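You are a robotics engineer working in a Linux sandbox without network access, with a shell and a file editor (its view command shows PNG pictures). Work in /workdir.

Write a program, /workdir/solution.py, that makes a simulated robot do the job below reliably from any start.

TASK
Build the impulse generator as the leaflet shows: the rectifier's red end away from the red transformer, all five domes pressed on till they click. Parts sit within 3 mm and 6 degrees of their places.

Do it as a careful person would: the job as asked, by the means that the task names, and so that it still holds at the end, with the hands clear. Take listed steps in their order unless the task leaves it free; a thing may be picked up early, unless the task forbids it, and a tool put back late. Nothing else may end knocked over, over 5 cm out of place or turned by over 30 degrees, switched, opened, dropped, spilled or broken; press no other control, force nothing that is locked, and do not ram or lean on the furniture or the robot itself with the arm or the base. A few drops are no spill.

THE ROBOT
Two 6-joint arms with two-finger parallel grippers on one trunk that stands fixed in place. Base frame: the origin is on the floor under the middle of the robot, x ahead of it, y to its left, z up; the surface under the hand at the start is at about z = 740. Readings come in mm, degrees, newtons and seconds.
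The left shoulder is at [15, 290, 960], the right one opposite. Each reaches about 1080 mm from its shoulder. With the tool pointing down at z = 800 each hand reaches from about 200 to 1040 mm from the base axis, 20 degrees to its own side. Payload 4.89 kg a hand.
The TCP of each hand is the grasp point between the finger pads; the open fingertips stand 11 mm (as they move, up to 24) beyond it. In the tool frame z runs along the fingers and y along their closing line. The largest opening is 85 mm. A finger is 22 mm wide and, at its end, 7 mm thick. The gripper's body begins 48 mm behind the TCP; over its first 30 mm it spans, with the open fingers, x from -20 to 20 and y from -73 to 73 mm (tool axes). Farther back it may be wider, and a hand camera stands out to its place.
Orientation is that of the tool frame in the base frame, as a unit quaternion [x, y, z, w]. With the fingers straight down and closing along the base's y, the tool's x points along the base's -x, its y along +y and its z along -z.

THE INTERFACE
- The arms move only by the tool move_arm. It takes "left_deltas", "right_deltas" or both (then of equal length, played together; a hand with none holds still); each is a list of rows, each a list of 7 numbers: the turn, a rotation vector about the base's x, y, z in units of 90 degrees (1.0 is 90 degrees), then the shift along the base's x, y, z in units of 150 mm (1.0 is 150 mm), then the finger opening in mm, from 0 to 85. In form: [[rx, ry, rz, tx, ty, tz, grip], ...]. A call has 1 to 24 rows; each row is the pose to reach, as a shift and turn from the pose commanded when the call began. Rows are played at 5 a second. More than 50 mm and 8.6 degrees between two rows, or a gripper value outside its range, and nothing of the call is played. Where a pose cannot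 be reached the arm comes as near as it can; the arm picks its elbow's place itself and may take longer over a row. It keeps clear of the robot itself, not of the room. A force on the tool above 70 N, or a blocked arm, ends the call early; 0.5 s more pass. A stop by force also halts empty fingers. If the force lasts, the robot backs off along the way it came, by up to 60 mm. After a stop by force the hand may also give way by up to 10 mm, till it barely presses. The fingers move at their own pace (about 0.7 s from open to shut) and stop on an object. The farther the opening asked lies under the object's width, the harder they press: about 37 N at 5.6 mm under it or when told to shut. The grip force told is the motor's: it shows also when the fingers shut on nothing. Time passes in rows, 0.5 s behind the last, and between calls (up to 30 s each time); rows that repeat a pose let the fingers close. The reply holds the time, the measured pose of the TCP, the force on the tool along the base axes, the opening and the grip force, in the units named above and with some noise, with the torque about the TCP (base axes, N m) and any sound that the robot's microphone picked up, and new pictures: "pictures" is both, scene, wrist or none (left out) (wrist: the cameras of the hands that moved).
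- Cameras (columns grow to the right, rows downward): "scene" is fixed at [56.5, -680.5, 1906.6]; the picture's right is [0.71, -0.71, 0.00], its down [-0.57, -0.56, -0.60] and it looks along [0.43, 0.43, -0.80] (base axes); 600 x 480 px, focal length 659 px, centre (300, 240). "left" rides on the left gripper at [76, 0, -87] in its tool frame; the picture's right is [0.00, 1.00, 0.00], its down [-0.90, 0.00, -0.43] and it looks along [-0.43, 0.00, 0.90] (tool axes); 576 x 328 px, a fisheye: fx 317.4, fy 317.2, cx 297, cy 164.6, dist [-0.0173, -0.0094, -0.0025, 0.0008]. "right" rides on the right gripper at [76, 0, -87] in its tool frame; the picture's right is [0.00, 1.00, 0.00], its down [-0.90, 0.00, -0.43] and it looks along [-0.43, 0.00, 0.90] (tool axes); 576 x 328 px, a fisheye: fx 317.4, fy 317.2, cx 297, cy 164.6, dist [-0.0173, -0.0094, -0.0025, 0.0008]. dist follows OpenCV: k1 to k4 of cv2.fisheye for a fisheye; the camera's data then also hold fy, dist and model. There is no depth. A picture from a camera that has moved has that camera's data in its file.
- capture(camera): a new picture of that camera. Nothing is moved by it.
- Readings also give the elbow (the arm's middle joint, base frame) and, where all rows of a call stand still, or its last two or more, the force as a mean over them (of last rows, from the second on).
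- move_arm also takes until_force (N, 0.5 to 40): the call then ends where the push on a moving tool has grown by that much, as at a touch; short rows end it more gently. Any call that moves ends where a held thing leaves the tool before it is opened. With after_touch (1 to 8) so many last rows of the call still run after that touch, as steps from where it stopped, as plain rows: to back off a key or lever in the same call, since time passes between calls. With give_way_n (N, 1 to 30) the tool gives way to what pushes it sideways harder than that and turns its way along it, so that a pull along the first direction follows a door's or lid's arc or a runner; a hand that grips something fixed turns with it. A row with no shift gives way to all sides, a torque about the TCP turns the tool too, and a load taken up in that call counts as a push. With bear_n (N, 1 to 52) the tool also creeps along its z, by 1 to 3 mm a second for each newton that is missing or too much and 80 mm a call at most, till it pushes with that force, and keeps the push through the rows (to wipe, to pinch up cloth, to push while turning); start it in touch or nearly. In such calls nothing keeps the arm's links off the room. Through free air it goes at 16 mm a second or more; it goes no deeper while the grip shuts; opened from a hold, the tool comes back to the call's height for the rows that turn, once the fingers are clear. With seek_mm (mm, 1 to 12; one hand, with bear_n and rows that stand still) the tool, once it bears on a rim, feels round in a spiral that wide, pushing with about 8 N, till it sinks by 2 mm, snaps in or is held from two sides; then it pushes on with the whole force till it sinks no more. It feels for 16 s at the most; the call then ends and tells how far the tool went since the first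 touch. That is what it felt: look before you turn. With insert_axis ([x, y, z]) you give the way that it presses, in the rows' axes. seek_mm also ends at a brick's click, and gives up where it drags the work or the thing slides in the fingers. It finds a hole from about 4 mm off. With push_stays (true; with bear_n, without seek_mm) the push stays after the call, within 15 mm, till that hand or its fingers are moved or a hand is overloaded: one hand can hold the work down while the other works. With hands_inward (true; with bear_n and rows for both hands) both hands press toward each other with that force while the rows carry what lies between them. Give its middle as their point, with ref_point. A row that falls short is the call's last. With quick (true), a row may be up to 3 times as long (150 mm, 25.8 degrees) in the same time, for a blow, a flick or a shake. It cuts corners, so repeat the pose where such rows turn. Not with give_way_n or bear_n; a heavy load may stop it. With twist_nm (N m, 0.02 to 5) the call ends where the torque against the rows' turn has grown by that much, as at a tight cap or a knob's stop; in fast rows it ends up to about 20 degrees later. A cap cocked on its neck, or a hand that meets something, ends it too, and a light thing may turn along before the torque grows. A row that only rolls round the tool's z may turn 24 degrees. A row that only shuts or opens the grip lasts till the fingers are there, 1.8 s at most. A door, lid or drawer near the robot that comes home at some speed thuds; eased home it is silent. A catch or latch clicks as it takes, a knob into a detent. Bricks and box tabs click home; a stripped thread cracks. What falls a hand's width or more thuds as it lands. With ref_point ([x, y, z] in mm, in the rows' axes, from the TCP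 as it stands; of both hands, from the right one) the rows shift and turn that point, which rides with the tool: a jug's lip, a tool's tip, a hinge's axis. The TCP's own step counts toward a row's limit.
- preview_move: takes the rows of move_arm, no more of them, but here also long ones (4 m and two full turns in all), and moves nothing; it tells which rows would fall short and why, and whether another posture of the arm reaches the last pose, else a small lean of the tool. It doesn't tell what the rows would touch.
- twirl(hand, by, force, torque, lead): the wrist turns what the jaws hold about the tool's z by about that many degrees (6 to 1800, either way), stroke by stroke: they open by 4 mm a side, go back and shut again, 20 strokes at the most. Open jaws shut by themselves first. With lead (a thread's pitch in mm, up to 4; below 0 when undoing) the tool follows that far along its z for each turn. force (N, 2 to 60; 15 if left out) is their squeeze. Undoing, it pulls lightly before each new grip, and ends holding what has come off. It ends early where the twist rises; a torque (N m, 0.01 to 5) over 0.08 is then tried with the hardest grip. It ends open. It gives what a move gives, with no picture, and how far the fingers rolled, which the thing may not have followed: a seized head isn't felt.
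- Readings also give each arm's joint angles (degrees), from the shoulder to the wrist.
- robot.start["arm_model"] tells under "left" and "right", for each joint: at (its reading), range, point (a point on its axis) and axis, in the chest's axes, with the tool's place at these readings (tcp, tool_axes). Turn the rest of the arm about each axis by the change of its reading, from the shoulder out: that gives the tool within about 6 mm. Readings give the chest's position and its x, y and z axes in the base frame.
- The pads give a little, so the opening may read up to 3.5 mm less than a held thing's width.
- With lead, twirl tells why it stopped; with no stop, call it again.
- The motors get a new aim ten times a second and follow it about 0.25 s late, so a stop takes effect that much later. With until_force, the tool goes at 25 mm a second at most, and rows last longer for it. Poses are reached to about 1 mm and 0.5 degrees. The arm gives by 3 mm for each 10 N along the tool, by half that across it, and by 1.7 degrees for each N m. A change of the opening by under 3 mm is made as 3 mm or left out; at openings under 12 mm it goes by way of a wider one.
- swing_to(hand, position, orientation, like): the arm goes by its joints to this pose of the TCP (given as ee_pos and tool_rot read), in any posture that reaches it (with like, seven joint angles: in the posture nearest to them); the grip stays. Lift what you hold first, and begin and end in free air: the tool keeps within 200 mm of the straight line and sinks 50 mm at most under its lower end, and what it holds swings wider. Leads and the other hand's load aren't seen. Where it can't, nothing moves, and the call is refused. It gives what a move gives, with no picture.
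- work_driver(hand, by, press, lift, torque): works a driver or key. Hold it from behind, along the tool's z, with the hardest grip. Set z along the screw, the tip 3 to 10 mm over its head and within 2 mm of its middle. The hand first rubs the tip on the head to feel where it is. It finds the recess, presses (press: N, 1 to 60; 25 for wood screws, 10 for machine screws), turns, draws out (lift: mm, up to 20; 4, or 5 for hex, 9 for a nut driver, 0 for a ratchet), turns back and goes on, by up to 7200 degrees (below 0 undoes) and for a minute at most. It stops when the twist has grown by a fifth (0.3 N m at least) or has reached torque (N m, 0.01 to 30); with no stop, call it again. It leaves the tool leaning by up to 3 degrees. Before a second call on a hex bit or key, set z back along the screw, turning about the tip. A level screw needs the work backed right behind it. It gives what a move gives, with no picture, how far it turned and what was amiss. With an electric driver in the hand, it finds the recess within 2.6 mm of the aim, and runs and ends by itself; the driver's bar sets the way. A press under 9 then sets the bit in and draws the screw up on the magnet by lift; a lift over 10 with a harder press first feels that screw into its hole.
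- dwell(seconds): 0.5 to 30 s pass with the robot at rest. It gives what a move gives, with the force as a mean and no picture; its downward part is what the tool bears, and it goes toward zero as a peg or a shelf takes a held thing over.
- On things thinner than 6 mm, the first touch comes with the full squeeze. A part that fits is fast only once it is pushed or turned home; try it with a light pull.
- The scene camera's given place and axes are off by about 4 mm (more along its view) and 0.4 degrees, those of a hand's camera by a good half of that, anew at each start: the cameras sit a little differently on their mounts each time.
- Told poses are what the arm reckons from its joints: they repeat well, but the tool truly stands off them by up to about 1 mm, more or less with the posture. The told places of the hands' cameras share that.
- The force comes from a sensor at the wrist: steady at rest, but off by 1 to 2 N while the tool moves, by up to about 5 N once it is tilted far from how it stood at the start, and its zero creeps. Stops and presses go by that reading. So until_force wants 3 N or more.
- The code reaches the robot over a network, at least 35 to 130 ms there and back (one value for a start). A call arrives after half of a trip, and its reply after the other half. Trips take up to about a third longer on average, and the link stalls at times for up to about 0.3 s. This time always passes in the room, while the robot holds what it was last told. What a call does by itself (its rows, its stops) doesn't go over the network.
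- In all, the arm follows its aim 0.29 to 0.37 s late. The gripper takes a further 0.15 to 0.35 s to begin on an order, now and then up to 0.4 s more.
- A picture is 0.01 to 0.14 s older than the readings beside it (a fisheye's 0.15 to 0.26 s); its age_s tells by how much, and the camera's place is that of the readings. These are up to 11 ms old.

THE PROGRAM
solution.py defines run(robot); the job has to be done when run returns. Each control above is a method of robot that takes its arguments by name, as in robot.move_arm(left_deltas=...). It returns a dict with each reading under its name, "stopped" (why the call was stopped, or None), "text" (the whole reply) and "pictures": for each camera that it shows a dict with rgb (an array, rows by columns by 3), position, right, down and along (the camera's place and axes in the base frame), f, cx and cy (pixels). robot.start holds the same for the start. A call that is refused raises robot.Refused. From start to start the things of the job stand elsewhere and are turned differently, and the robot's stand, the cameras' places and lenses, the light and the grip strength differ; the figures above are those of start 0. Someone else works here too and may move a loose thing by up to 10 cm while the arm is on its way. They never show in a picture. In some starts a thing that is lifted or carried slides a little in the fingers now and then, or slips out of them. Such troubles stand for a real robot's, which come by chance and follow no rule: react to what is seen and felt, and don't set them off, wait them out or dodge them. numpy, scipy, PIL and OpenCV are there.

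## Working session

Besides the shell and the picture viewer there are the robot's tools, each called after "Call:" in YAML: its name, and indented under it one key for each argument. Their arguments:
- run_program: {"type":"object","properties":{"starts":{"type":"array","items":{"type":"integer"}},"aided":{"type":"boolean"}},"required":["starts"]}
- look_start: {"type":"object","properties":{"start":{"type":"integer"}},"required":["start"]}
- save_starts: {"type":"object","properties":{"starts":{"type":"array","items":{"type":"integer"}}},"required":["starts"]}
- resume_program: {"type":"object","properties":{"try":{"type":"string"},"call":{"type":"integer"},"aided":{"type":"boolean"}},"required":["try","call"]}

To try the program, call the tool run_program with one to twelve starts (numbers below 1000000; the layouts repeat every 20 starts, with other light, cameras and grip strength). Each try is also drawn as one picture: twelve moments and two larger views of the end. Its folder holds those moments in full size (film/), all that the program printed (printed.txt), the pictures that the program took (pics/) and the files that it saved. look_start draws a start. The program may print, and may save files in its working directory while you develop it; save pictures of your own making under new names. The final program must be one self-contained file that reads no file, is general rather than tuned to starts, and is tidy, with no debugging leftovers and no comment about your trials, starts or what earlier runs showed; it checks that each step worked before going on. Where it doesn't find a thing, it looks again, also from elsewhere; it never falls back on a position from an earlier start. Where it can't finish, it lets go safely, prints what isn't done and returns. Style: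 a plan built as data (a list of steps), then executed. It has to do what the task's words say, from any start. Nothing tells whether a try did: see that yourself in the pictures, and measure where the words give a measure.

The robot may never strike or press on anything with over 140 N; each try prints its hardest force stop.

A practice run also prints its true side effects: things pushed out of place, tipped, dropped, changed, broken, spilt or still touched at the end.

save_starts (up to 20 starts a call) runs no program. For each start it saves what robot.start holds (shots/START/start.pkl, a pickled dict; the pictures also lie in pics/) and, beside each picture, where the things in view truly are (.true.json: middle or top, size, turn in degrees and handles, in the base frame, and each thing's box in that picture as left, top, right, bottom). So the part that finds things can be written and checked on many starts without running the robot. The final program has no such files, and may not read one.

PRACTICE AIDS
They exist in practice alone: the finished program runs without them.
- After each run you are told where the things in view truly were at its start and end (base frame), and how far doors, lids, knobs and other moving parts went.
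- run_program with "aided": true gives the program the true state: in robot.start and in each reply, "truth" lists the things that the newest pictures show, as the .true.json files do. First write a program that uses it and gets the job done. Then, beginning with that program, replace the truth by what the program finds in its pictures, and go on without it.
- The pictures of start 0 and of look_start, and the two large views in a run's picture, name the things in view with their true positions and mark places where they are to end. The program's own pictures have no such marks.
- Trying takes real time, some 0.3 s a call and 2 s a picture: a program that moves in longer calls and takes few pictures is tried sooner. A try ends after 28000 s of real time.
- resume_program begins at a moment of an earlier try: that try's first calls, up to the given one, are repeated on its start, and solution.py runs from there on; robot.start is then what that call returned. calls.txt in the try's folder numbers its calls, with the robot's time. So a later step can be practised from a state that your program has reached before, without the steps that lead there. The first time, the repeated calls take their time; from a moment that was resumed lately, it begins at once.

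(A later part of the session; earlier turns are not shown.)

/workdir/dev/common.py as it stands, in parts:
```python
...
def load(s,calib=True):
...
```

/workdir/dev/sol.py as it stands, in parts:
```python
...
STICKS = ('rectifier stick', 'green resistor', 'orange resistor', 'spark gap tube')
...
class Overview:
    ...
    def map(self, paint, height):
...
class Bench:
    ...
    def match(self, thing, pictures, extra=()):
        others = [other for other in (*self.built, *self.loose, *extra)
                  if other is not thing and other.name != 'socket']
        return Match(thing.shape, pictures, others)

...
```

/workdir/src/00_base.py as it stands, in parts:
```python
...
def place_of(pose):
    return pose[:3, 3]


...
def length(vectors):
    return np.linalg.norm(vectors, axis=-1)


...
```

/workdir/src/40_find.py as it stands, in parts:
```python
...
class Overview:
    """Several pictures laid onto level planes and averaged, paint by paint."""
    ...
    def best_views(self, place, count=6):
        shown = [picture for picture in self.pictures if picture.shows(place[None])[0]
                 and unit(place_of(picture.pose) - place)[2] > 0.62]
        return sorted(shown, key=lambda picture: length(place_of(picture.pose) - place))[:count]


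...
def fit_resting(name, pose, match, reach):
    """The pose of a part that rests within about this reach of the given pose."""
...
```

```bash
cd /workdir && cat src/50_hand.py src/60_plan.py src/70_bench.py
```

```text
# ------------------------------------------------------------------ the hands

CRUISE = TABLE + 215        # a load at this height clears everything but the leaflet
HIGH = TABLE + 310          # and the hand at this height clears that too


class Setback(Exception):
    """Something didn't go as planned; the step has to be taken up afresh."""


class Hand:
    """One arm, moved by absolute poses of its tool."""

    def __init__(self, robot, side):
        self.robot, self.side, self.camera = robot, side, Camera()
        self.sign = 1 if side == 'left' else -1
        self.home = tool_pose((430, 480 * self.sign, HIGH))
        self.reply, self.heard, self.grip = robot.start, '', 85.0
        self.aim = self.tool
        self.load, self.hold = None, None       # the part in the fingers and its pose there
        model = robot.start['arm_model'][side]
        chest = shift(robot.start['chest position'])
        chest[:3, :3] = np.transpose(robot.start['chest axes'])
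        points, axes = apply(chest, model['point']), np.array(model['axis']) @ chest[:3, :3].T
        self.shoulder = points[0]
        self.stretch = sum(length(np.cross(points[b] - points[a], axes[1]))
                           for a, b in ((1, 3), (3, 4)))
        self.sidestep = (points[5] - points[0]) @ axes[1]
        self.wrist_link = abs((points[6] - points[5]) @ axes[5])
        self.tool_link = abs((apply(chest, model['tcp']) - points[5]) @ axes[6])

    def reading(self, name):
        return np.array(self.reply[f'{self.side}_{name}'], float)

    @property
    def tool(self):
        pose = shift(self.reading('ee_pos'))
        pose[:3, :3] = Rotation.from_quat(self.reading('tool_rot')).as_matrix()
        return pose

    @property
    def opening(self):
        return float(self.reading('grip_width'))

    def wrist(self, tool):
        """The wrist's three joints, from the tool back, and the way that the arm points."""
        outer = place_of(tool) - self.tool_link * tool[:3, 2]
        ahead = outer - self.shoulder
        way = heading(ahead) - math.degrees(math.asin(np.clip(self.sidestep / length(ahead[:2]), -1, 1)))
        across = turn(Z * way)[:3, 1]
        inner = outer - self.wrist_link * unit(np.cross(tool[:3, 2], across))
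        return np.array([outer, inner, inner - self.sidestep * across]), way

    def strain(self, tool):
        """How awkward this pose is for the arm: 0 at best, infinite out of reach."""
        joints, way = self.wrist(tool)
        spare = self.stretch - length(joints[2] - self.shoulder)
        yaw, off = yaw_and_swing(tool)
        if (not 14 < spare < 590 or max(abs(yaw), abs(yaw - way)) > 155 or length(off) > 55
                or tool[1, 3] * self.sign < -270):
            return math.inf
        return (length(off) / 20) ** 2 + ((yaw - way) / 110) ** 2 + 10 / spare

    def within_reach(self, tool):
        """The pose, drawn toward the shoulder as far as it has to be."""
        back = unit((self.shoulder - place_of(tool)) * (1, 1, 0))
        poses = (shift(back * distance) @ tool for distance in range(0, 400, 15))
        return next((pose for pose in poses if self.strain(pose) < math.inf), self.home)

    def play(self, poses, **options):
        """One call through these poses. False if it ended early or fell short."""
        start = self.aim
        rows = [[*rotation_vector(pose @ inverse(start)) / 90,
                 *(place_of(pose) - place_of(start)) / 150, self.grip] for pose in poses]
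        self.reply = self.robot.move_arm(**{f'{self.side}_deltas': np.array(rows).tolist()}, **options)
        text = self.reply['text']
        self.heard += ''.join(line for line in text.splitlines() if line.startswith('heard'))
        done = not self.reply['stopped'] and 'out of reach' not in text
        if done:
            self.aim = poses[-1]
        elif 'lies on the row' in text:
            way = place_of(poses[-1]) - place_of(start)
            gone = (place_of(self.tool) - place_of(start)) @ way / max(way @ way, 1e-6)
            self.aim = between(start, poses[-1], gone)
        else:
            self.aim = self.tool
        return done

    def move(self, *goals, rest=0):
        """Goes through free air in straight legs that begin and end gently."""
        poses = []
        for start, goal in zip((self.aim, *goals), goals):
            rows = max(length(place_of(goal) - place_of(start)) / 45,
                       length(np.subtract(*(np.r_[yaw_and_swing(p)] for p in (start, goal)))) / 8)
            ramp = [0.25, 0.6] if rows > 1.7 else [0.5] if rows > 0.3 else []
            shares = np.cumsum(ramp + [1] * math.ceil(max(rows - 2 * sum(ramp), 0.1)) + ramp[::-1])
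            poses += [between(start, goal, share) for share in shares / shares[-1] if rows > 0.003]
        poses += [goals[-1]] * rest
        for first in range(0, len(poses), 24):
            if not self.play(poses[first:first + 24]):
                raise Setback(f'the {self.side} arm was stopped: {self.reply["stopped"]}')

    def feel(self, goal, force, step):
        """Goes slowly toward the goal till something is touched. True if it was."""
        rows = min(math.ceil(length(place_of(goal) - place_of(self.aim)) / step + 0.01), 24)
        return not self.play([between(self.aim, goal, (k + 1) / rows) for k in range(rows)],
                             until_force=force)

        self.grip = float(opening)
        self.play([self.aim] * 4)

    def look(self, *goals):
        """Goes by these poses, comes to rest and takes a picture."""
        self.move(*goals, rest=2)
        astray = length(place_of(self.tool) - place_of(self.aim)) > 1.2
        self.aim = between(self.aim, self.tool, 1.0 if astray else 0.4)
        data = self.robot.capture(camera=self.side)['pictures'][self.side]
        return Picture(data, self.camera, self.tool, self.opening)


# ------------------------------------------------------------------ choosing grips and ways

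BODY_BOXES = np.array([((-32, -42, -100), (32, 42, -60)), ((-60, -44, -200), (44, 44, -90)),
                       ((44, -24, -125), (105, 24, -66))], float)
CORNERS = np.array(list(itertools.product((0, 1), repeat=3)))
WIDTHS = {**dict.fromkeys(COLUMNS, 36.0), 'tail resistor': 34.0, CUP: 42.0, DOME: 42.0,
          **dict.fromkeys(STICKS, 18.0)}


def way_in(tool):
    """The pose from which the open fingers slide round a part: up, but along the pads."""
    return shift(20 * unit(Z - tool[2, 1] * tool[:3, 1])) @ tool


def hover(tool):
    """The pose over a grip from which the camera sees the part well."""
    return at_height(way_in(tool), max(TABLE + 145, tool[2, 3] + 65))


class Room:
    """What a hand has to keep clear of."""

    def __init__(self, hulls):
        self.points = np.vstack(hulls)
        self.tree = cKDTree(self.points)

    def gap(self, hand, tool, opening, closed=None, axial=1.0):
        """The room left round the hand and the wrist, up to 25 mm.

        Room ahead of the fingers counts axial times, since heights are known better.
        """
        boxes = np.concatenate([finger_boxes(opening, closed), BODY_BOXES])
        low, high = boxes[:, 0], boxes[:, 1]
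        if apply(tool, low[:, None] + CORNERS * (high - low)[:, None])[..., 2].min() < TABLE + 1:
            return 0.0
        local = apply(inverse(tool), self.points)
        local = local[((local > low.min(0) - 25) & (local < high.max(0) + 25)).all(1), None]
        outside = np.maximum(np.maximum(low - local, local - high - 0.75 * Z), 0)
        joints, _ = hand.wrist(tool)
        forearm = joints[2] + 250 * unit(hand.shoulder + 100 * Z - joints[2])
        links = np.linspace(joints, np.vstack([joints[1:], forearm]), 6).reshape(-1, 3)
        return min(length(outside * (1, 1, axial)).min(initial=25), self.tree.query(links)[0].min() - 55)

    def load_gap(self, thing):
        return self.tree.query(thing.hull[::3], distance_upper_bound=40)[0].min()

    def entry(self, hand, tool, width):
        """The cost of bringing the fingers round a part here, and the opening for that."""
        best = math.inf, None
        for slack in (2.5, 4.5, 7.0):
            opening, gap = width + 2 * slack, 1.5 * slack
            for pose in (tool, way_in(tool), between(way_in(tool), hover(tool), 0.4), hover(tool)):
                gap = min(gap, self.gap(hand, pose, opening, width, axial=8))
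                if gap < 1:
                    return best
            best = min(best, (10 / min(gap, 10) - 1, opening), key=lambda option: option[0])
            if gap < 1.5 * slack:
                break
        return best

    def route(self, hand, goal):
        """The poses by which the hand gets to the goal: up, across and down."""
        def clear(pose):
            if hand.strain(pose) == math.inf or self.gap(hand, pose, max(hand.opening, hand.grip)) < 8:
                return False
            return not hand.load or self.load_gap(Thing(hand.load.name, pose @ hand.hold)) > 10

        start = hand.aim
        if length((place_of(goal) - place_of(start))[:2]) < 60:
            if all(clear(between(start, goal, share)) for share in np.linspace(0.1, 1, 10)):
                return [goal]
        for height, back in itertools.product((CRUISE, HIGH + 40), (0, 90, 180, 300)):
            first, last = (at_height(pose, max(height, pose[2, 3])) for pose in (start, goal))
            drawn = [shift(-X * min(back, max(pose[0, 3] - 400, 0))) @ pose for pose in (first, last)]
            poses = [first, *(drawn if back else ()), last]
            if all(clear(between(a, b, share)) for a, b in zip(poses, poses[1:])
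                   for share in np.linspace(0, 1, 15)[1:-1]):
                return poses + [goal]
        raise Setback('there is no free way for the hand')


def grips(thing):
    """The tool poses that would grip the part, each with its cost."""
    tip = fingertip(WIDTHS[thing.name])
    if thing.name in STICKS:
        for yaw, lean, roll, along, bite in itertools.product(
                (0, 180), (-24, -12, 0, 12, 24), range(-36, 37, 12), range(-18, 19, 9), (7, 4.5, 2)):
            frame = thing.pose @ inverse(LYING) @ shift(X * along) @ turn(X * roll)
            yield ((along / 12) ** 2 + ((7 - bite) / 2.5) ** 2,
                   frame @ tool_pose((0, 0, 0), yaw, lean) @ shift(Z * (bite - tip)))
        return
    for yaw, lean in itertools.product(range(-150, 151, 10), (-24, -12, 0, 8, 16, 24, 32)):
        slant = math.radians(abs(lean))
        lowest = tip * math.cos(slant) + 11 * math.sin(slant)
        height = 75 if thing.name in COLUMNS else lowest + (6 if thing.name == CUP else 2)
        yield 0.0, tool_pose(place_of(thing.pose) + Z * height, yaw, lean)


def alike(name, pose):
    """The poses in which the part does as well as in this one."""
    if name in STICKS:
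        ends = (0,) if name == 'rectifier stick' else (0, 180)
        return [pose @ turn(X * end) @ turn(Z * spin) for end in ends for spin in range(-48, 49, 12)]
    return [pose @ turn(Z * yaw) for yaw in range(0, 360, 10 if name == DOME else 90)]


@dataclass
class Choice:
    """A hand's pose at one end of a move, with the opening to come or leave with."""
    cost: float
    hand: Hand = None
    tool: np.ndarray = None
    opening: float = None


def full_strain(hand, tool):
    strain = hand.strain(tool)
    return strain if strain == math.inf or hand.strain(at_height(tool, CRUISE)) < math.inf else math.inf


def choose_release(hand, name, hold, goals, room, limit=math.inf):
    """The best way to bring a part that is held so to one of the goals (cost, pose)."""
    best, to_tool = Choice(limit), inverse(hold)
    options = [(cost + full_strain(hand, goal @ to_tool), goal @ to_tool)
               for cost, goal in goals if cost < limit]
    for cost, tool in sorted(options, key=lambda option: option[0]):
        if cost >= best.cost:
            break
        squeeze, opening = room.entry(hand, tool, WIDTHS[name])
        if cost + squeeze < best.cost:
            best = Choice(cost + squeeze, hand, tool, opening)
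    return best


def choose_grip(hands, thing, room, goals=None, settled=None):
    """The best grip on the part, with which it can be brought to one of the goals if any.

    A settled hand is over the part already and would rather not turn.
    """
    options = []
    for (cost, tool), hand in itertools.product(grips(thing), hands):
        if settled:
            cost += angle_between(tool, hand.aim) / 100 if hand is settled else 2
        options.append((cost + full_strain(hand, tool), hand, tool))
    best, tried = Choice(30.0), 0
    for cost, hand, tool in sorted(options, key=lambda option: option[0]):
        if cost >= best.cost or (best.hand and tried > 40):
            break
        squeeze, opening = room.entry(hand, tool, WIDTHS[thing.name])
        cost += squeeze
        if goals and cost < best.cost:
            hold, tried = inverse(tool) @ thing.pose, tried + 1
            release = choose_release(hand, thing.name, hold, goals, room, best.cost - cost)
            cost += release.cost if release.hand else math.inf
        if cost < best.cost:
            best = Choice(cost, hand, tool, opening)
    return best


# ------------------------------------------------------------------ the bench

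SEATS = {'socket': 6.0, 'transformer': 90.6, **dict.fromkeys(COLUMNS, 84.6), CUP: 26.0}
STICK_SEAT = 17.5           # a stick's axis over the foot of its cups
KIT = Counter({**dict.fromkeys(COLUMNS + STICKS, 1), CUP: 5, DOME: 5})


def seat_on(name, bases):
    """The pose of a part that sits on these parts; a stick's red end points to the second."""
    if name in STICKS:
        first, second = (place_of(base.pose) for base in bases)
        return shift((first + second) / 2 + Z * STICK_SEAT) @ turn(Z * heading(second - first)) @ LYING
    return bases[0].pose @ shift(Z * SEATS[bases[0].name])


class Bench:
    """What is known of the things on the table."""

    def __init__(self, plate, table, leaflet, rack):
        self.plate, self.table, self.leaflet, self.rack = plate, table, leaflet, rack
        self.towers = {colour: [Thing('transformer' if colour == 'red' else 'socket',
                                      plate.pose @ shift(post(colour)))] for colour in POSTS}
        self.bridges, self.loose, self.clicked = [], [], set()

    @property
    def built(self):
        return sum(self.towers.values(), []) + self.bridges

    @property
    def wanted(self):
        return KIT - Counter(thing.name for thing in self.built)

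    def finished_towers(self):
        """The towers as they will stand, for keeping clear of them."""
        parts, cups = [], {}
        for colour, (base, *_) in self.towers.items():
            for name in (CUP, DOME) if colour == 'red' else (COLUMNS[0], CUP, DOME):
                base = Thing(name, seat_on(name, [base]))
                parts.append(base)
            cups[colour] = parts[-2]
        return parts + [Thing(STICKS[0], seat_on(STICKS[0], [cups[colour] for colour in track]))
                        for track in TRACKS]

    def bases(self, posts):
        return [self.towers[colour][-1] for colour in posts]

    def add(self, thing, posts):
        (self.bridges if thing.name in STICKS else self.towers[posts[0]]).append(thing)

    def match(self, thing, pictures, extra=()):
        others = [other for other in (*self.built, *self.loose, *extra)
                  if other is not thing and other.name != 'socket']
        return Match(thing.shape, pictures, others)

    def room(self, without=(), extra=()):
        """Everything but the given things, with a wall for what stands on the next table."""
        things = [self.plate, self.leaflet, self.rack, *self.built, *self.loose, *extra]
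        side = self.table[1, 1] + 75
        wall = block((self.table[0, 0], side, TABLE), (self.table[1, 0], side, TABLE + 170), 15)
        return Room([wall] + [thing.hull for thing in things if thing and thing not in without])

    def parking(self, thing):
        """Poses on the bare table, clear of the towers to come, each with its cost."""
        room = self.room([thing], self.finished_towers())
        spots = block((*self.table[0] + 50, TABLE), (*self.table[1] - 50, TABLE), 12)
        spots = spots[apply(inverse(self.leaflet.pose), spots)[:, 0] < -30]
        gaps = cKDTree(room.points[room.points[:, 2] < TABLE + 150] * (1, 1, 0)).query(spots * (1, 1, 0))[0]
        costs = 150 / np.minimum(gaps, 75) - 2 + length(spots - place_of(self.plate.pose)) / 400
        costs[gaps < thing.shape.radius + 16] = math.inf
        goals = []
        for _ in range(8):
            spot, cost = spots[costs.argmin()], costs.min()
            costs[length(spots - spot) < 60] = math.inf
            for yaw in range(0, 360, 30):
                pose = shift(spot) @ turn(Z * yaw)
                if thing.name in STICKS:
                    pose = pose @ shift(Z * 9) @ LYING
                gap = room.load_gap(Thing(thing.name, pose))
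                spins = range(-36, 37, 18) if thing.name in STICKS else [0]
                if cost < math.inf and gap > 14:
                    goals += [(cost + 30 / min(gap, 30) - 1, pose @ turn(Z * spin)) for spin in spins]
        least = min([cost for cost, _ in goals], default=0)
        return [(cost - least, pose) for cost, pose in goals]
```

```bash
cd /workdir && cat src/80_job.py; cat dev/common.py dev/par.sh dev/t_plan.py
```

```text
# ------------------------------------------------------------------ the work

SWEEP = [(420, 400, -12), (420, 130, -12), (600, 130, -5), (790, 130, 6), (790, 400, 6), (600, 400, -5)]
PROBES = [[(0, 0, 0), (1.1, 0, 0), (-1.1, 0, 0), (0, 1.1, 0), (0, -1.1, 0)],
          [(0, 0, 3), (0, 0, -3), (1.4, 1.4, 0), (-1.4, -1.4, 0), (1.4, -1.4, 0), (-1.4, 1.4, 0)]]


def pad_frame(hold):
    """In the tool: a frame on the held part's axis between the pads, its z along that axis."""
    axis = unit(hold[:3, 2] * (1, 0, 1))
    frame = shift(place_of(hold) + hold[:3, 2] * ((8 * Z - place_of(hold)) @ hold[:3, 2]))
    frame[:3, :3] = np.column_stack([np.cross(Y, axis), Y, axis])
    return frame


def centred(hold):
    """The hold once the pads have pushed the part into their middle."""
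    frame = pad_frame(hold)
    squared = turn(swing(hold[:3, 2], frame[:3, 2]))
    return shift(place_of(frame) * (1, 0, 1)) @ squared @ shift(-place_of(frame)) @ hold


class Builder:
    def __init__(self, robot):
        self.hands = [Hand(robot, side) for side in ('left', 'right')]
        self.bench, self.sweeps = None, 0

    # ---- getting about

    def send_home(self, hand):
        if length(place_of(hand.aim) - place_of(hand.home)) > 30:
            hand.move(*(self.bench.room().route(hand, hand.home) if self.bench else [hand.home]))

    def route(self, hand, goal):
        """Gets the other hand out of the way and gives this hand's way to the goal."""
        for other in self.hands:
            if other is not hand:
                self.send_home(other)
        return self.bench.room().route(hand, goal) if self.bench else [goal]

    # ---- looking

    def sweep(self):
        """Pictures of the whole table, from other places at each call."""
        forward, yaw = [(0, 0), (50, 25), (-40, -25)][self.sweeps % 3]
        self.sweeps += 1
        pictures = []
        for hand in self.hands:
            self.send_home(hand)
        for hand in self.hands:
            hand.grip = 85.0
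            own = [hand.look(hand.within_reach(tool_pose((x + forward, y * hand.sign, HIGH), yaw, lean)))
                   for x, y, lean in SWEEP]
            if self.sweeps == 1:
                hand.camera.balance(own)
            pictures += own
            hand.move(hand.home)
        return pictures

    def set_up(self):
        """Finds the fixed things, and by the plate how the cameras sit on the hands."""
        pictures = []
        for _ in range(3):
            pictures += self.sweep()
            view = Overview(pictures)
            plate, leaflet = find_plate(view), find_leaflet(view)
            if plate and leaflet:
                break
        else:
            raise Setback('the plate or the leaflet is not to be seen')
        self.bench = Bench(plate, find_table(view, plate), leaflet, find_rack(view))
        for hand in self.hands:
            for yaw, height in ((70 * hand.sign, 235), (0, 205), (-70 * hand.sign, 235)):
                tool = tool_pose((*place_of(plate.pose)[:2], TABLE + height), yaw, -8)
                pictures.append(hand.look(*self.route(hand, hand.within_reach(tool))))
        plate.pose = Match(plate.shape, pictures, self.bench.towers['red']).refine(
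            plate.pose, (5, 5, 0, 0, 0, 3), reaches=(6, 4, 3, 2, 1.5, 1.5),
            cameras=[hand.camera for hand in self.hands])
        self.bench = Bench(plate, self.bench.table, leaflet, self.bench.rack)
        self.take_stock(pictures)

    def peer(self, place):
        """A picture of this place from as near as a hand gets, if any does."""
        room = self.bench.room()
        for height, yaw in itertools.product((160, 215), (0, 60, -60)):
            tools = [(hand, hand.within_reach(tool_pose((*place[:2], TABLE + height), yaw)))
                     for hand in self.hands]
            hand, tool = min(tools, key=lambda pair: length(place_of(pair[1]) - place)
                             + 10 * pair[0].strain(pair[1]))
            if full_strain(hand, tool) < math.inf and room.gap(hand, tool, 85) > 15:
                return [hand.look(*self.route(hand, tool))]
        return []

    def take_stock(self, pictures):
        """Finds the loose parts; looks closer where in doubt, and again where some are missing."""
        bench = self.bench
        for attempt in range(4):
            bench.loose, doubts = find_parts(Overview(pictures), bench.wanted, bench)
            if doubts and attempt % 2 == 0:
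                pictures = pictures + sum((self.peer(place) for place in doubts[:4]), [])
            elif len(bench.loose) < bench.wanted.total() and attempt < 2:
                pictures = pictures + self.sweep()
            else:
                break

    def look_closely(self, thing, picture):
        match = self.bench.match(thing, [picture])
        pose = max((fit_resting(thing.name, thing.pose, match, reach) for reach in (3, 12)),
                   key=match.likeness)
        if match.likeness(pose) < 0.4:
            raise Setback(f'the {thing.name} is not where it was')
        for height in (TABLE + 9, TABLE + PLATE_THICK + 9) if thing.name in STICKS else ():
            if abs(pose[2, 3] - height) < 2.5 and abs(pose[2, 2]) < 0.07:
                flat = shift((*place_of(pose)[:2], height)) @ turn(Z * heading(pose[:3, 2]))
                pose = match.refine(flat @ LYING, (2, 2, 0, 0, 0, 3), flat, (2, 1.5))
        thing.pose = pose

    def check_hold(self, hand, picture):
        """Sees how the part lies in the fingers by now."""
        name, tool = hand.load.name, picture.tool
        match, frame = Match(hand.load.shape, [picture]), tool @ pad_frame(hand.hold)
        spin = 0 if name in STICKS or name == DOME else 2
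        steady = match.refine(tool @ hand.hold, (0.8, 0.4, 0.5, 0.2, 0.4, spin), frame)
        trials = [frame @ turn(Y * tilt) @ inverse(frame) @ steady for tilt in range(-16, 17, 4)]
        slid = match.search(trials, grid(10, 1, (frame[:3, 0], frame[:3, 2])))
        slid = match.refine(slid, (3, 0.5, 3, 0.5, 4, 2 * spin), frame)
        pose = slid if match.edge_scores(slid) > match.edge_scores(steady) + 0.05 else steady
        if match.likeness(pose) < 0.3:
            raise Setback(f'the {name} is not to be seen in the fingers')
        hand.hold = inverse(tool) @ pose

    # ---- handling

    def pick(self, thing, goals):
        """Takes the part so that it can be brought to one of the goals. None if no hand can."""
        room, width = self.bench.room([thing]), WIDTHS[thing.name]
        choice = choose_grip(self.hands, thing, room, goals)
        for _ in range(3):
            if not choice.hand:
                return None
            hand = choice.hand
            hand.grip = choice.opening
            self.look_closely(thing, hand.look(*self.route(hand, hover(choice.tool))))
            choice = choose_grip(self.hands, thing, room, goals, settled=hand)
            if choice.hand is hand and angle_between(choice.tool, hand.aim) < 35:
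                break
        else:
            raise Setback(f'no steady grip on the {thing.name} was found')
        if hand.grip != choice.opening:
            hand.set_grip(choice.opening)
        hand.move(*self.route(hand, hover(choice.tool)))
        if hand.feel(way_in(choice.tool), 7, 10) or hand.feel(choice.tool, 7, 4):
            raise Setback(f'the fingers met something on their way to the {thing.name}')
        hand.set_grip(width - 8)
        if abs(hand.opening - width) > 3:
            hand.set_grip(choice.opening)
            raise Setback(f'the fingers missed the {thing.name}')
        self.bench.loose.remove(thing)
        hand.load, hand.hold = thing, centred(inverse(hand.tool) @ thing.pose)
        return hand

    def plan_release(self, hand, goals):
        choice = choose_release(hand, hand.load.name, hand.hold, goals, self.bench.room())
        if not choice.hand:
            raise Setback(f'the {hand.load.name} cannot be put down as it is held')
        return choice

    def lower(self, hand, tool):
        """Lets the held part down. True if it got as deep as this pose of the tool has it."""
        above = shift(Z * 22) @ tool
        hand.move(at_height(above, max(hand.aim[2, 3], above[2, 3])), above, rest=1)
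        touched = hand.feel(shift(Z * -6) @ tool, 5, 3)
        if abs(hand.opening - WIDTHS[hand.load.name]) > 4 or not touched:
            raise Setback(f'the {hand.load.name} met nothing where it was to stand')
        home = hand.tool[2, 3] - tool[2, 3] < 4
        hand.move(at_height(hand.aim, hand.tool[2, 3] if home else above[2, 3]), rest=1)
        return home

    def let_go(self, hand, choice):
        """Opens the fingers and backs off; gives the part and a picture of it."""
        thing, hand.load = hand.load, None
        thing.pose = choice.tool @ hand.hold
        hand.set_grip(choice.opening)
        return thing, hand.look(way_in(hand.aim), hover(hand.aim))

    def set_down(self, hand):
        """Puts the held part onto a free place on the table."""
        goals = self.bench.parking(hand.load)
        for _ in range(3):
            above = hover(self.plan_release(hand, goals).tool)
            picture = hand.look(*self.route(hand, above))
            self.check_hold(hand, picture)
            spot = (above @ hand.hold)[:2, 3]
            near = [length(pose[:2, 3] - spot) < 30 for _, pose in goals]
            choice = self.plan_release(hand, list(itertools.compress(goals, near)))
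            hand.move(*self.route(hand, hover(choice.tool)))
            if self.lower(hand, choice.tool):
                self.bench.loose.append(self.let_go(hand, choice)[0])
                return
            goals = [goal for goal, taken in zip(goals, near) if not taken]
        raise Setback(f'no free place for the {hand.load.name} was found')

    def move_aside(self, thing):
        hand = self.pick(thing, self.bench.parking(thing))
        if hand:
            self.set_down(hand)
        return bool(hand)

    def clear_the_way(self):
        """Moves the parts that the towers would stand on or shut in."""
        bench, towers = self.bench, self.bench.finished_towers()

        def cost(thing, extra=()):
            return choose_grip(self.hands, thing, bench.room([thing], extra)).cost

        site = Room([tower.hull for tower in towers])
        near = [thing for thing in bench.loose if site.tree.query(thing.middle)[0] < 110]
        blocking = [thing for thing in near
                    if site.load_gap(thing) < 10 or cost(thing, towers) > cost(thing) + 2]
        for thing in sorted(blocking, key=cost):
            self.move_aside(thing)

    def fetch(self, name, goals):
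        """Takes up a part of this name, after moving it or its neighbour if no grip will do."""
        for attempt in range(3):
            parts = [thing for thing in self.bench.loose if thing.name == name]
            if not parts:
                raise Setback(f'no {name} is to be seen')
            thing = min(parts, key=lambda part: choose_grip(self.hands, part, self.bench.room([part]), goals).cost)
            hand = self.pick(thing, goals)
            if hand:
                return hand
            neighbours = sorted(self.bench.loose, key=lambda other: length(other.middle - thing.middle))
            any(self.move_aside(other) for other in neighbours[min(attempt, 1):3])
        raise Setback(f'the {name} cannot be gripped')

    def viewpoint(self, hand, tool):
        """A pose near this one from which the camera sees past the held part to its seat."""
        room, sides = self.bench.room(), [(-10, 65), (-10, -65)]
        back, across = unit(tool[:3, 0] * (1, 1, 0)), unit(tool[:3, 1] * (1, 1, 0))
        for height, (x, y) in itertools.product(
                (45, 70), sides if hand.load.name in STICKS else [(-25, 0), (0, 45), (0, -45)]):
            pose = shift(back * x + across * y + Z * height) @ tool
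            if (full_strain(hand, pose) < math.inf and room.gap(hand, pose, hand.opening) > 8
                    and room.load_gap(Thing(hand.load.name, pose @ hand.hold)) > 10):
                return pose
        return shift(Z * 45) @ tool

    # ---- the steps of the plan

    def fit(self, step):
        """Brings the step's part onto its post or posts."""
        bench, bases = self.bench, self.bench.bases(step.posts)

        def goals():
            return [(0.0, pose) for pose in alike(step.part, seat_on(step.part, bases))]

        hand = self.fetch(step.part, goals())
        for probes in PROBES:
            planned = self.plan_release(hand, goals()).tool
            picture = hand.look(*self.route(hand, self.viewpoint(hand, planned)))
            self.check_hold(hand, picture)
            held = Thing(step.part, picture.tool @ hand.hold)
            for base in bases:
                match = bench.match(base, [picture], [held])
                base.pose = match.refine(base.pose, (1.2, 1.2, 0, 0, 0, base.name in (*COLUMNS, CUP)))
            choice = self.plan_release(hand, [
                (angle_between(pose @ inverse(hand.hold), planned) / 20, pose) for _, pose in goals()])
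            hand.move(*self.route(hand, shift(Z * 45) @ choice.tool))
            hand.heard, pivot = '', shift(place_of(choice.tool @ hand.hold))
            if any(self.lower(hand, pivot @ nudge((x, y, 0, 0, 0, yaw)) @ inverse(pivot) @ choice.tool)
                   for x, y, yaw in probes):
                break
        else:
            raise Setback(f'the {step.part} does not go home')
        thing, picture = self.let_go(hand, choice)
        if not self.sits(step, [picture]):
            raise Setback(f'the {step.part} does not sit as it should')
        if 'snap' in hand.heard:
            bench.clicked.add(step.posts)

    def sits(self, step, pictures):
        """Whether the pictures show the step's part in its place; if so it counts as built."""
        bases = self.bench.bases(step.posts)
        thing = Thing(step.part, seat_on(step.part, bases))
        match = self.bench.match(thing, pictures)
        match.others = [other for other in match.others if step.part in STICKS or other not in bases]
        pose = fit_resting(step.part, thing.pose, match, 1.5)
        if match.likeness(pose) < 0.35 or length(place_of(pose) - place_of(thing.pose)) > 4:
            return False
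        self.bench.add(Thing(step.part, pose), step.posts)
        return True

    def press(self, step):
        """Presses a dome with the shut fingertips, harder and harder, till it clicks."""
        if step.posts in self.bench.clicked:
            return
        dome, = self.bench.bases(step.posts)
        room, top = self.bench.room([dome]), apply(dome.pose, Z * dome.shape.top)
        tools = [tool_pose(top, yaw, lean) @ shift(Z * -fingertip(0))
                 for yaw in range(-90, 91, 15) for lean in (0, 6, 12)]
        hand, tool = min(
            ((hand, tool) for hand in self.hands for tool in tools if room.gap(hand, tool, 0) > 8),
            key=lambda pair: full_strain(*pair) + length(yaw_and_swing(pair[1])[1]) / 6
            + 0.5 * (length(place_of(pair[0].aim) - top) > 200))
        hand.grip, hand.heard = 0.0, ''
        hand.move(*self.route(hand, hover(tool)))
        hand.set_grip(0)
        hand.move(shift(Z * 14) @ tool, rest=3)
        unloaded = hand.reading('wrist_force')
        if not hand.feel(shift(Z * -8) @ tool, 5, 3):
            raise Setback('the fingers found no dome to press')
        while ('snap' not in hand.heard and length(hand.reading('wrist_force') - unloaded) < 52
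               and hand.tool[2, 3] > tool[2, 3] - 6 and hand.aim[2, 3] > tool[2, 3] - 35):
            hand.move(shift(Z * -3.5) @ hand.aim, rest=1)
        hand.move(hover(tool))
        if 'snap' not in hand.heard:
            raise Setback('the dome did not click')
        self.bench.clicked.add(step.posts)

    # ---- going through with it

    def free_hands(self):
        """Puts down what is still held and lifts the hands clear."""
        for hand in self.hands:
            if hand.load and hand.opening < WIDTHS[hand.load.name] - 5:
                hand.load = None
            if hand.aim[2, 3] < CRUISE - 5:
                hand.move(way_in(hand.aim), at_height(way_in(hand.aim), max(CRUISE, hand.aim[2, 3] + 20)))
            if hand.load:
                self.set_down(hand)

    def carry_out(self, step):
        """Does the step; after a setback it sorts out the hands, looks round and tries again."""
        for attempt in range(6):
            try:
                if attempt:
                    self.free_hands()
                    pictures = self.sweep()
                    if step.action is Builder.fit and self.sits(step, pictures):
                        return self.take_stock(pictures)
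                    self.take_stock(pictures)
                if attempt or step is PLAN[0]:
                    self.clear_the_way()
                return step.action(self, step)
            except Setback as setback:
                print(f'{step}: {setback}')
        raise Setback('it was tried six times')

    def withdraw(self):
        self.free_hands()
        for hand in self.hands:
            self.send_home(hand)


@dataclass(frozen=True)
class Step:
    action: object
    part: str
    posts: tuple

    def __str__(self):
        return f'{self.action.__name__} the {self.part} at {" and ".join(self.posts)}'


PLAN = [
    Step(Builder.fit, 'support insulator', ('brown',)),
    Step(Builder.fit, 'blue capacitor', ('blue',)),
    Step(Builder.fit, 'tail resistor', ('white',)),
    Step(Builder.fit, 'yellow capacitor', ('yellow',)),
    *(Step(Builder.fit, CUP, (colour,)) for colour in POSTS),
    Step(Builder.fit, 'rectifier stick', ('red', 'brown')),
    Step(Builder.fit, 'green resistor', ('brown', 'blue')),
    Step(Builder.fit, 'spark gap tube', ('blue', 'white')),
    Step(Builder.fit, 'orange resistor', ('white', 'yellow')),
    *(Step(action, DOME, (colour,)) for colour in POSTS for action in (Builder.fit, Builder.press)),
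]


def run(robot):
    builder, left = Builder(robot), list(PLAN)
    try:
        builder.set_up()
        while left:
            builder.carry_out(left[0])
            left.pop(0)
    except (Setback, robot.Refused) as reason:
        print(f'Stopping: {reason}. Not done:', *left, sep='\n  ')
    try:
        builder.withdraw()
    except (Setback, robot.Refused) as reason:
        print(f'The hands are not clear: {reason}')
    if not left:
        print('The impulse generator is built.')
import sys,glob,pickle,os,time,types
import numpy as np, cv2
src=''.join(open(f).read() for f in sorted(glob.glob('/workdir/src/*.py')))
if open('/workdir/dev/sol.py').read()!=src: open('/workdir/dev/sol.py','w').write(src)
os.environ['OMP_NUM_THREADS']='1'; cv2.setNumThreads(1); np.set_printoptions(suppress=True,linewidth=200)
sys.path.insert(0,'/workdir/dev')
from sol import *
def load(s,calib=True):
    f=[x for x in glob.glob(f'/workdir/runs/00[678]_start{s}/data.pkl')][0]
    d=pickle.load(open(f,'rb')); cams={k:Camera() for k in('left','right')}
    for e in d['log']: e['pic']=Picture(e['data'],cams[e['side']],e['tool'],e['opening'])
    for k,c in cams.items(): c.balance([e['pic'] for e in d['log'] if e['side']==k and e['tag']=='survey'])
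    d['cams']=cams; d['survey']=[e['pic'] for e in d['log'] if e['tag']=='survey']
    if calib:
        c=pickle.load(open('/workdir/dev/calib.pkl','rb'))[s]
        d['plate']=c['plate']
        for k in cams: cams[k].mount=c[k]
    return d
def true_pose(t):
    c=np.array(t['centre'],float)
    if t['size'][0]>90:
        return shift(c)@turn(Z*t['yaw'])@turn(Y*90)
    return shift((c[0],c[1],740))@turn(Z*t['yaw'])
def crop(pic,shape,pose,half=60,sc=3,text='',ctr=None):
    u0=pic.project(apply(pose,[0,0,(shape.top+shape.foot)/2]) if ctr is None else ctr); M=np.array([[sc,0,sc*(half-u0[0])],[0,sc,sc*(half-u0[1])]])
    im=cv2.warpAffine(np.ascontiguousarray(pic.data['rgb'][...,::-1]),M,(int(2*half*sc),)*2,flags=cv2.INTER_CUBIC)
    for u in pic.project(apply(pose,np.vstack([np.zeros((0,6))]+[c for _,c in Match(shape,[pic]).curves(pose)])[:,:3])):
        q=np.round((u-u0+half)*sc).astype(int)
        if 0<=q.min() and q.max()<len(im): im[q[1]:q[1]+2,q[0]:q[0]+2]=(255,0,255)
    cv2.putText(im,text,(3,12),0,.42,(0,255,255),1); return im
def sheet(ims,cols,name='/workdir/pics/m.png'):
    ims=list(ims)
    while len(ims)%cols: ims.append(ims[0]*0)
    cv2.imwrite(name,np.vstack([np.hstack(ims[i:i+cols]) for i in range(0,len(ims),cols)]))
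#!/bin/bash
cd /workdir; export OMP_NUM_THREADS=1 OPENBLAS_NUM_THREADS=1
python -c "import sys;sys.path.insert(0,'dev');import common"
python $1 ${2:-0,1,2,3,4,5,6,7,8,9} > /tmp/a.txt 2>&1 & python $1 ${3:-10,11,12,13,14,15,16,17,18,19} > /tmp/b.txt 2>&1; wait; cat /tmp/a.txt /tmp/b.txt
from common import *
class R: pass
for s in map(int,sys.argv[1].split(',')):
    r=R(); r.start=pickle.load(open(f'shots/{s}/start.pkl','rb')); b=Builder(r); B=b.bench=pickle.load(open(f'dev/found{s}.pkl','rb')); B.clicked=set()
    d=load(s)
    for t in B.loose:
        for e in d['log']:
            if e['tag']=='close' and e['thing']['name']==t.name and length(t.middle-e['thing']['centre'])<15:
                try: b.look_closely(t,e['pic'])
                except Setback as x: print('  close',x)
                if length(t.middle-e['thing']['centre'])>2.2: print('  off',t.name,(t.middle-e['thing']['centre']).round(1))
                break
    for h in b.hands: h.aim=h.home
    out=[]; t0=time.process_time()
    def pick(thing,goals):
        c=choose_grip(b.hands,thing,B.room([thing]),goals)
        if not c.hand: out.append(f'[no {thing.name[:4]}]'); return None
        h=c.hand; h.grip=c.opening
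        try: B.room().route(h,hover(c.tool))
        except Setback: out.append('[noroute]')
        B.loose.remove(thing); h.load,h.hold=thing,centred(inverse(c.tool)@thing.pose); h.aim=c.tool
        out.append(f'{thing.name[:4]}:{h.side[0]}{c.cost:.1f}'); return h
    def rel(h,goals):
        c=b.plan_release(h,goals)
        try: B.room().route(h,hover(c.tool))
        except Setback: out.append('[noroute2]')
        t=h.load; t.pose=c.tool@h.hold; h.load=None; h.aim=h.home; return t
    def set_down(h): t=rel(h,B.parking(h.load)); B.loose.append(t); out.append(f'park{t.middle[:2].round()}')
    b.pick=pick; b.set_down=set_down
    try:
        b.clear_the_way(); out.append('|')
        for st in PLAN:
            if st.action is Builder.fit:
                g=[(0.,p) for p in alike(st.part,seat_on(st.part,B.bases(st.posts)))]
                h=b.fetch(st.part,g); B.add(rel(h,g),st.posts)
    except Setback as x: out.append(f'FAIL {x}')
    print(s,f'{time.process_time()-t0:.0f}s',*out,flush=True)
```

```bash
cd /workdir && cat > dev/t_stick.py <<'E'
from common import *
import collections
for s in map(int,sys.argv[1].split(',')):
    d=load(s); B=pickle.load(open(f'dev/found{s}.pkl','rb')); view=Overview(d['survey'])
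    for t in B.loose:
        if t.name not in STICKS: continue
        es=[e for e in d['log'] if e['tag']=='close' and e['thing']['name']==t.name and length(t.middle-e['thing']['centre'])<15]
        if not es: continue
        e=es[0]; c=np.array(e['thing']['centre']); out=[]
        for pics in ([e['pic']],[e['pic']]+view.best_views(t.middle,4)):
            m=B.match(t,pics); p=fit_resting(t.name,t.pose,m,3); out.append((place_of(p)-c).round(1)); out.append(round(math.degrees(math.asin(p[2,2])),1))
        print(s,t.name[:5],len(es),c[2],e['thing']['size'],(t.middle-c).round(1),*out, 'cam',(place_of(e['pic'].pose)-c).round(0))
E
bash dev/par.sh dev/t_stick.py 0,1,2,3,4 10,11,12,18,19
```

```text
0 recti 2 749.0 [92.0, 18.0, 18.0] [-0.4 -0.2  0.1] [-0.9 -1.8 -3.8] -1.0 [-0.5 -0.3  0. ] -2.6 cam [ -4.  72. 220.]
0 green 2 749.0 [92.0, 18.0, 18.0] [-0.6 -0.4 -2.5] [ 0.1  0.2 -3.4] -1.6 [-0.5 -0.7 -0.2] -2.2 cam [-31. -64. 220.]
0 orang 2 749.0 [92.0, 18.0, 18.0] [-0.3 -0.6 -0.9] [-0.8 -1.1 -2.2] 2.3 [-0.4 -0.7 -1. ] 1.9 cam [ -1.  73. 219.]
0 spark 2 763.0 [92.0, 18.0, 18.0] [ 0.8 -0.7 -0. ] [-0.5 -0.  -1.2] -5.2 [ 0.1 -0.3  0.4] -1.2 cam [-72.  12. 206.]
1 recti 2 749.0 [92.0, 18.0, 18.0] [ 1.1  0.  -1.2] [ 0.2  0.8 -1.8] -1.7 [ 0.2  0.4 -0.7] 4.1 cam [-25. -71. 223.]
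1 green 2 749.0 [92.0, 18.0, 18.0] [ 0.7 -0.4 -0.8] [ 0.2  0.2 -1.2] -3.4 [ 0.5 -0.1 -0.9] -1.7 cam [-65.  39. 223.]
1 orang 2 763.0 [92.0, 18.0, 18.0] [ 0.3  0.1 -0.6] [-0.1 -0.9 -3.8] 2.2 [0.1 0.1 0. ] 1.4 cam [-16.  74. 209.]
1 spark 2 749.0 [92.0, 18.0, 18.0] [-0.2  0.4  0.2] [ 1.   1.6 -3.9] -1.3 [ 0.1  0.6 -0.4] -2.0 cam [-49. -57. 223.]
2 recti 2 763.0 [92.0, 18.0, 18.0] [0.1 0.1 0.7] [-0.3  0.2 -0.5] 4.8 [ 0.2 -0.1 -0.3] 2.5 cam [-55.  53. 211.]
2 green 2 749.0 [92.0, 18.0, 18.0] [ 0.5  0.1 -0.2] [-0.3  0.2 -1.3] -2.4 [ 0.1 -0.1  0. ] -1.7 cam [-18. -74. 224.]
2 orang 2 749.0 [92.0, 18.0, 18.0] [ 0.6 -0.1  0.2] [0.1 0.4 0.1] 4.2 [ 0.4  0.1 -0. ] 2.4 cam [ -7.  76. 225.]
2 spark 2 763.0 [92.0, 18.0, 18.0] [ 1.  -0.6 -0.5] [ 1.2 -0.6 -3.5] -1.1 [ 0.3 -0.2 -0.4] -1.1 cam [-65.  40. 211.]
3 recti 2 763.0 [92.0, 18.0, 18.0] [-0.6  0.2  0.5] [ 0.2 -1.5 -5.1] 1.7 [-0.5  0.  -0.2] 1.5 cam [-27.  75. 210.]
3 green 2 763.0 [92.0, 18.0, 18.0] [-0.9  0.1 -2.2] [-0.4 -0.3 -2.5] -2.7 [-0.7  0.1 -1.3] -3.1 cam [-30.  74. 211.]
3 orang 2 749.0 [92.0, 18.0, 18.0] [-0.   0.1 -1. ] [-0.5  0.7 -2.4] 3.7 [-0.3  0.  -0.9] 0.6 cam [ -4. -78. 224.]
3 spark 2 749.0 [92.0, 18.0, 18.0] [-0.7  0.2  2.4] [ 0.3  0.3 -2.6] -2.7 [-0.5 -0.   1.9] -1.3 cam [-77. -18. 224.]
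4 recti 2 749.0 [92.0, 18.0, 18.0] [ 0.7 -0.4 -1. ] [ 1.3 -0.3 -3.7] -1.3 [0.3 0.1 0.5] -0.6 cam [-73.  13. 221.]
4 green 2 749.0 [92.0, 18.0, 18.0] [ 0.6  0.2 -0. ] [ 0.1  0.  -2.1] 2.3 [ 0.3  0.1 -0.3] 0.2 cam [-75.   6. 221.]
4 orang 2 763.0 [92.0, 18.0, 18.0] [-9.   1.5 -5.2] [-10.9   0.3  -2. ] -7.2 [-11.2   0.4  -1.5] -7.0 cam [-18. -72. 207.]
4 spark 2 766.0 [92.0, 18.0, 18.0] [ 0.2  0.4 -1.1] [ 0.1 -0.1 -2.2] -1.9 [ 0.2  0.3 -1.2] -0.4 cam [  3.  74. 204.]
10 recti 2 763.0 [92.0, 18.0, 18.0] [-0.3  0.3 -2. ] [ 0.4  1.8 -5.6] 1.6 [ 0.  -0.  -2.1] -1.0 cam [-15. -73. 207.]
10 green 2 757.0 [92.0, 18.0, 18.0] [ 0.  -0.6 -0.4] [ 0.4  0.1 -3.1] -4.7 [-0.1 -0.2  0.3] -1.8 cam [-64.  38. 213.]
10 orang 2 749.0 [92.0, 18.0, 18.0] [-0.2  0.2  0.1] [-0.5  1.  -1.6] -3.7 [-0.6  0.1  0.7] -2.4 cam [-39. -64. 222.]
10 spark 2 763.0 [92.0, 18.0, 18.0] [-0.5 -0.3 -1.1] [ 0.9  0.2 -4.1] -1.5 [-1.1 -0.6 -0.1] -2.2 cam [-68. -32. 207.]
11 recti 2 753.0 [92.0, 18.0, 18.0] [ 0.2 -0.9  0.5] [-0.  -0.6 -0. ] -11.9 [ 0.1 -0.7 -0.1] -10.4 cam [-60. -45. 218.]
11 green 2 763.0 [92.0, 18.0, 18.0] [ 1.  -0.6 -0.7] [ 1.6 -0.4 -3.5] -2.7 [ 0.6 -0.8  0. ] -2.5 cam [-68. -31. 208.]
11 orang 2 749.0 [92.0, 18.0, 18.0] [ 0.4 -0.6  0.4] [-0.3 -0.4 -0. ] -5.1 [ 0.1 -0.6  0.2] -2.0 cam [-69.  30. 222.]
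11 spark 2 758.0 [92.0, 18.0, 18.0] [3.1 0.6 0.1] [ 1.3  0.1 -2.4] 17.9 [ 0.5 -0.2 -0.6] 19.4 cam [-73. -13. 213.]
12 recti 2 749.0 [92.0, 18.0, 18.0] [-0.3 -0.5  0.3] [-0.7  0.2 -2.7] 4.0 [-0.7 -0.5  1.5] 0.9 cam [ -2. -75. 219.]
12 green 2 749.0 [92.0, 18.0, 18.0] [-0.1 -0.1  0.4] [-1.  -0.   0.8] 4.9 [-0.1 -0.   0.5] 1.6 cam [-75.  -7. 218.]
12 orang 2 765.0 [92.0, 18.0, 18.0] [ 0.1 -0.3 -0. ] [ 0.8 -0.2 -2.1] -2.8 [ 0.  -0.2  0.7] -1.7 cam [-75.   2. 203.]
12 spark 2 763.0 [92.0, 18.0, 18.0] [-0.3 -0.5 -0.3] [ 0. -0. -3.] 0.8 [-0.5 -0.7 -0.1] 0.6 cam [-37. -65. 204.]
18 recti 2 763.0 [92.0, 18.0, 18.0] [ 0.5 -0.3 -0.3] [ 1.4  0.4 -3.9] 3.2 [ 0.5 -0.6 -0.4] 3.6 cam [-53. -55. 208.]
18 green 2 763.0 [92.0, 18.0, 18.0] [ 0.  -0.1 -3. ] [ 0.4  0.6 -3.2] 2.7 [ 0.4 -0.3 -0.9] 1.2 cam [ -7. -76. 208.]
18 orang 2 749.0 [92.0, 18.0, 18.0] [ 0.5 -0.1  0.5] [-0.3  0.6 -1. ] -3.8 [ 0.   0.2 -0.7] -3.8 cam [-73. -24. 223.]
18 spark 2 749.0 [92.0, 18.0, 18.0] [-0.  -0.4 -1.4] [ 0.2  1.2 -3.6] -2.4 [ 0.1  0.5 -1.3] -0.0 cam [-13. -75. 222.]
19 recti 2 763.0 [92.0, 18.0, 18.0] [ 0.7 -0.4 -0.3] [ 1.3 -0.2 -3.9] -2.2 [-0.  -0.6 -0. ] -3.4 cam [-75. -11. 205.]
19 orang 2 749.0 [92.0, 18.0, 18.0] [ 0.1 -0.4  0.1] [-0.6 -0.   0.8] 4.1 [ 0.1 -0.3  0.2] 1.0 cam [-75.  13. 219.]
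19 spark 2 749.0 [92.0, 18.0, 18.0] [ 0.6 -0.5 -0.6] [ 1.9 -0.4 -3.3] -1.8 [ 0.8 -0.3 -1.1] -2.3 cam [-76.   5. 219.]
```

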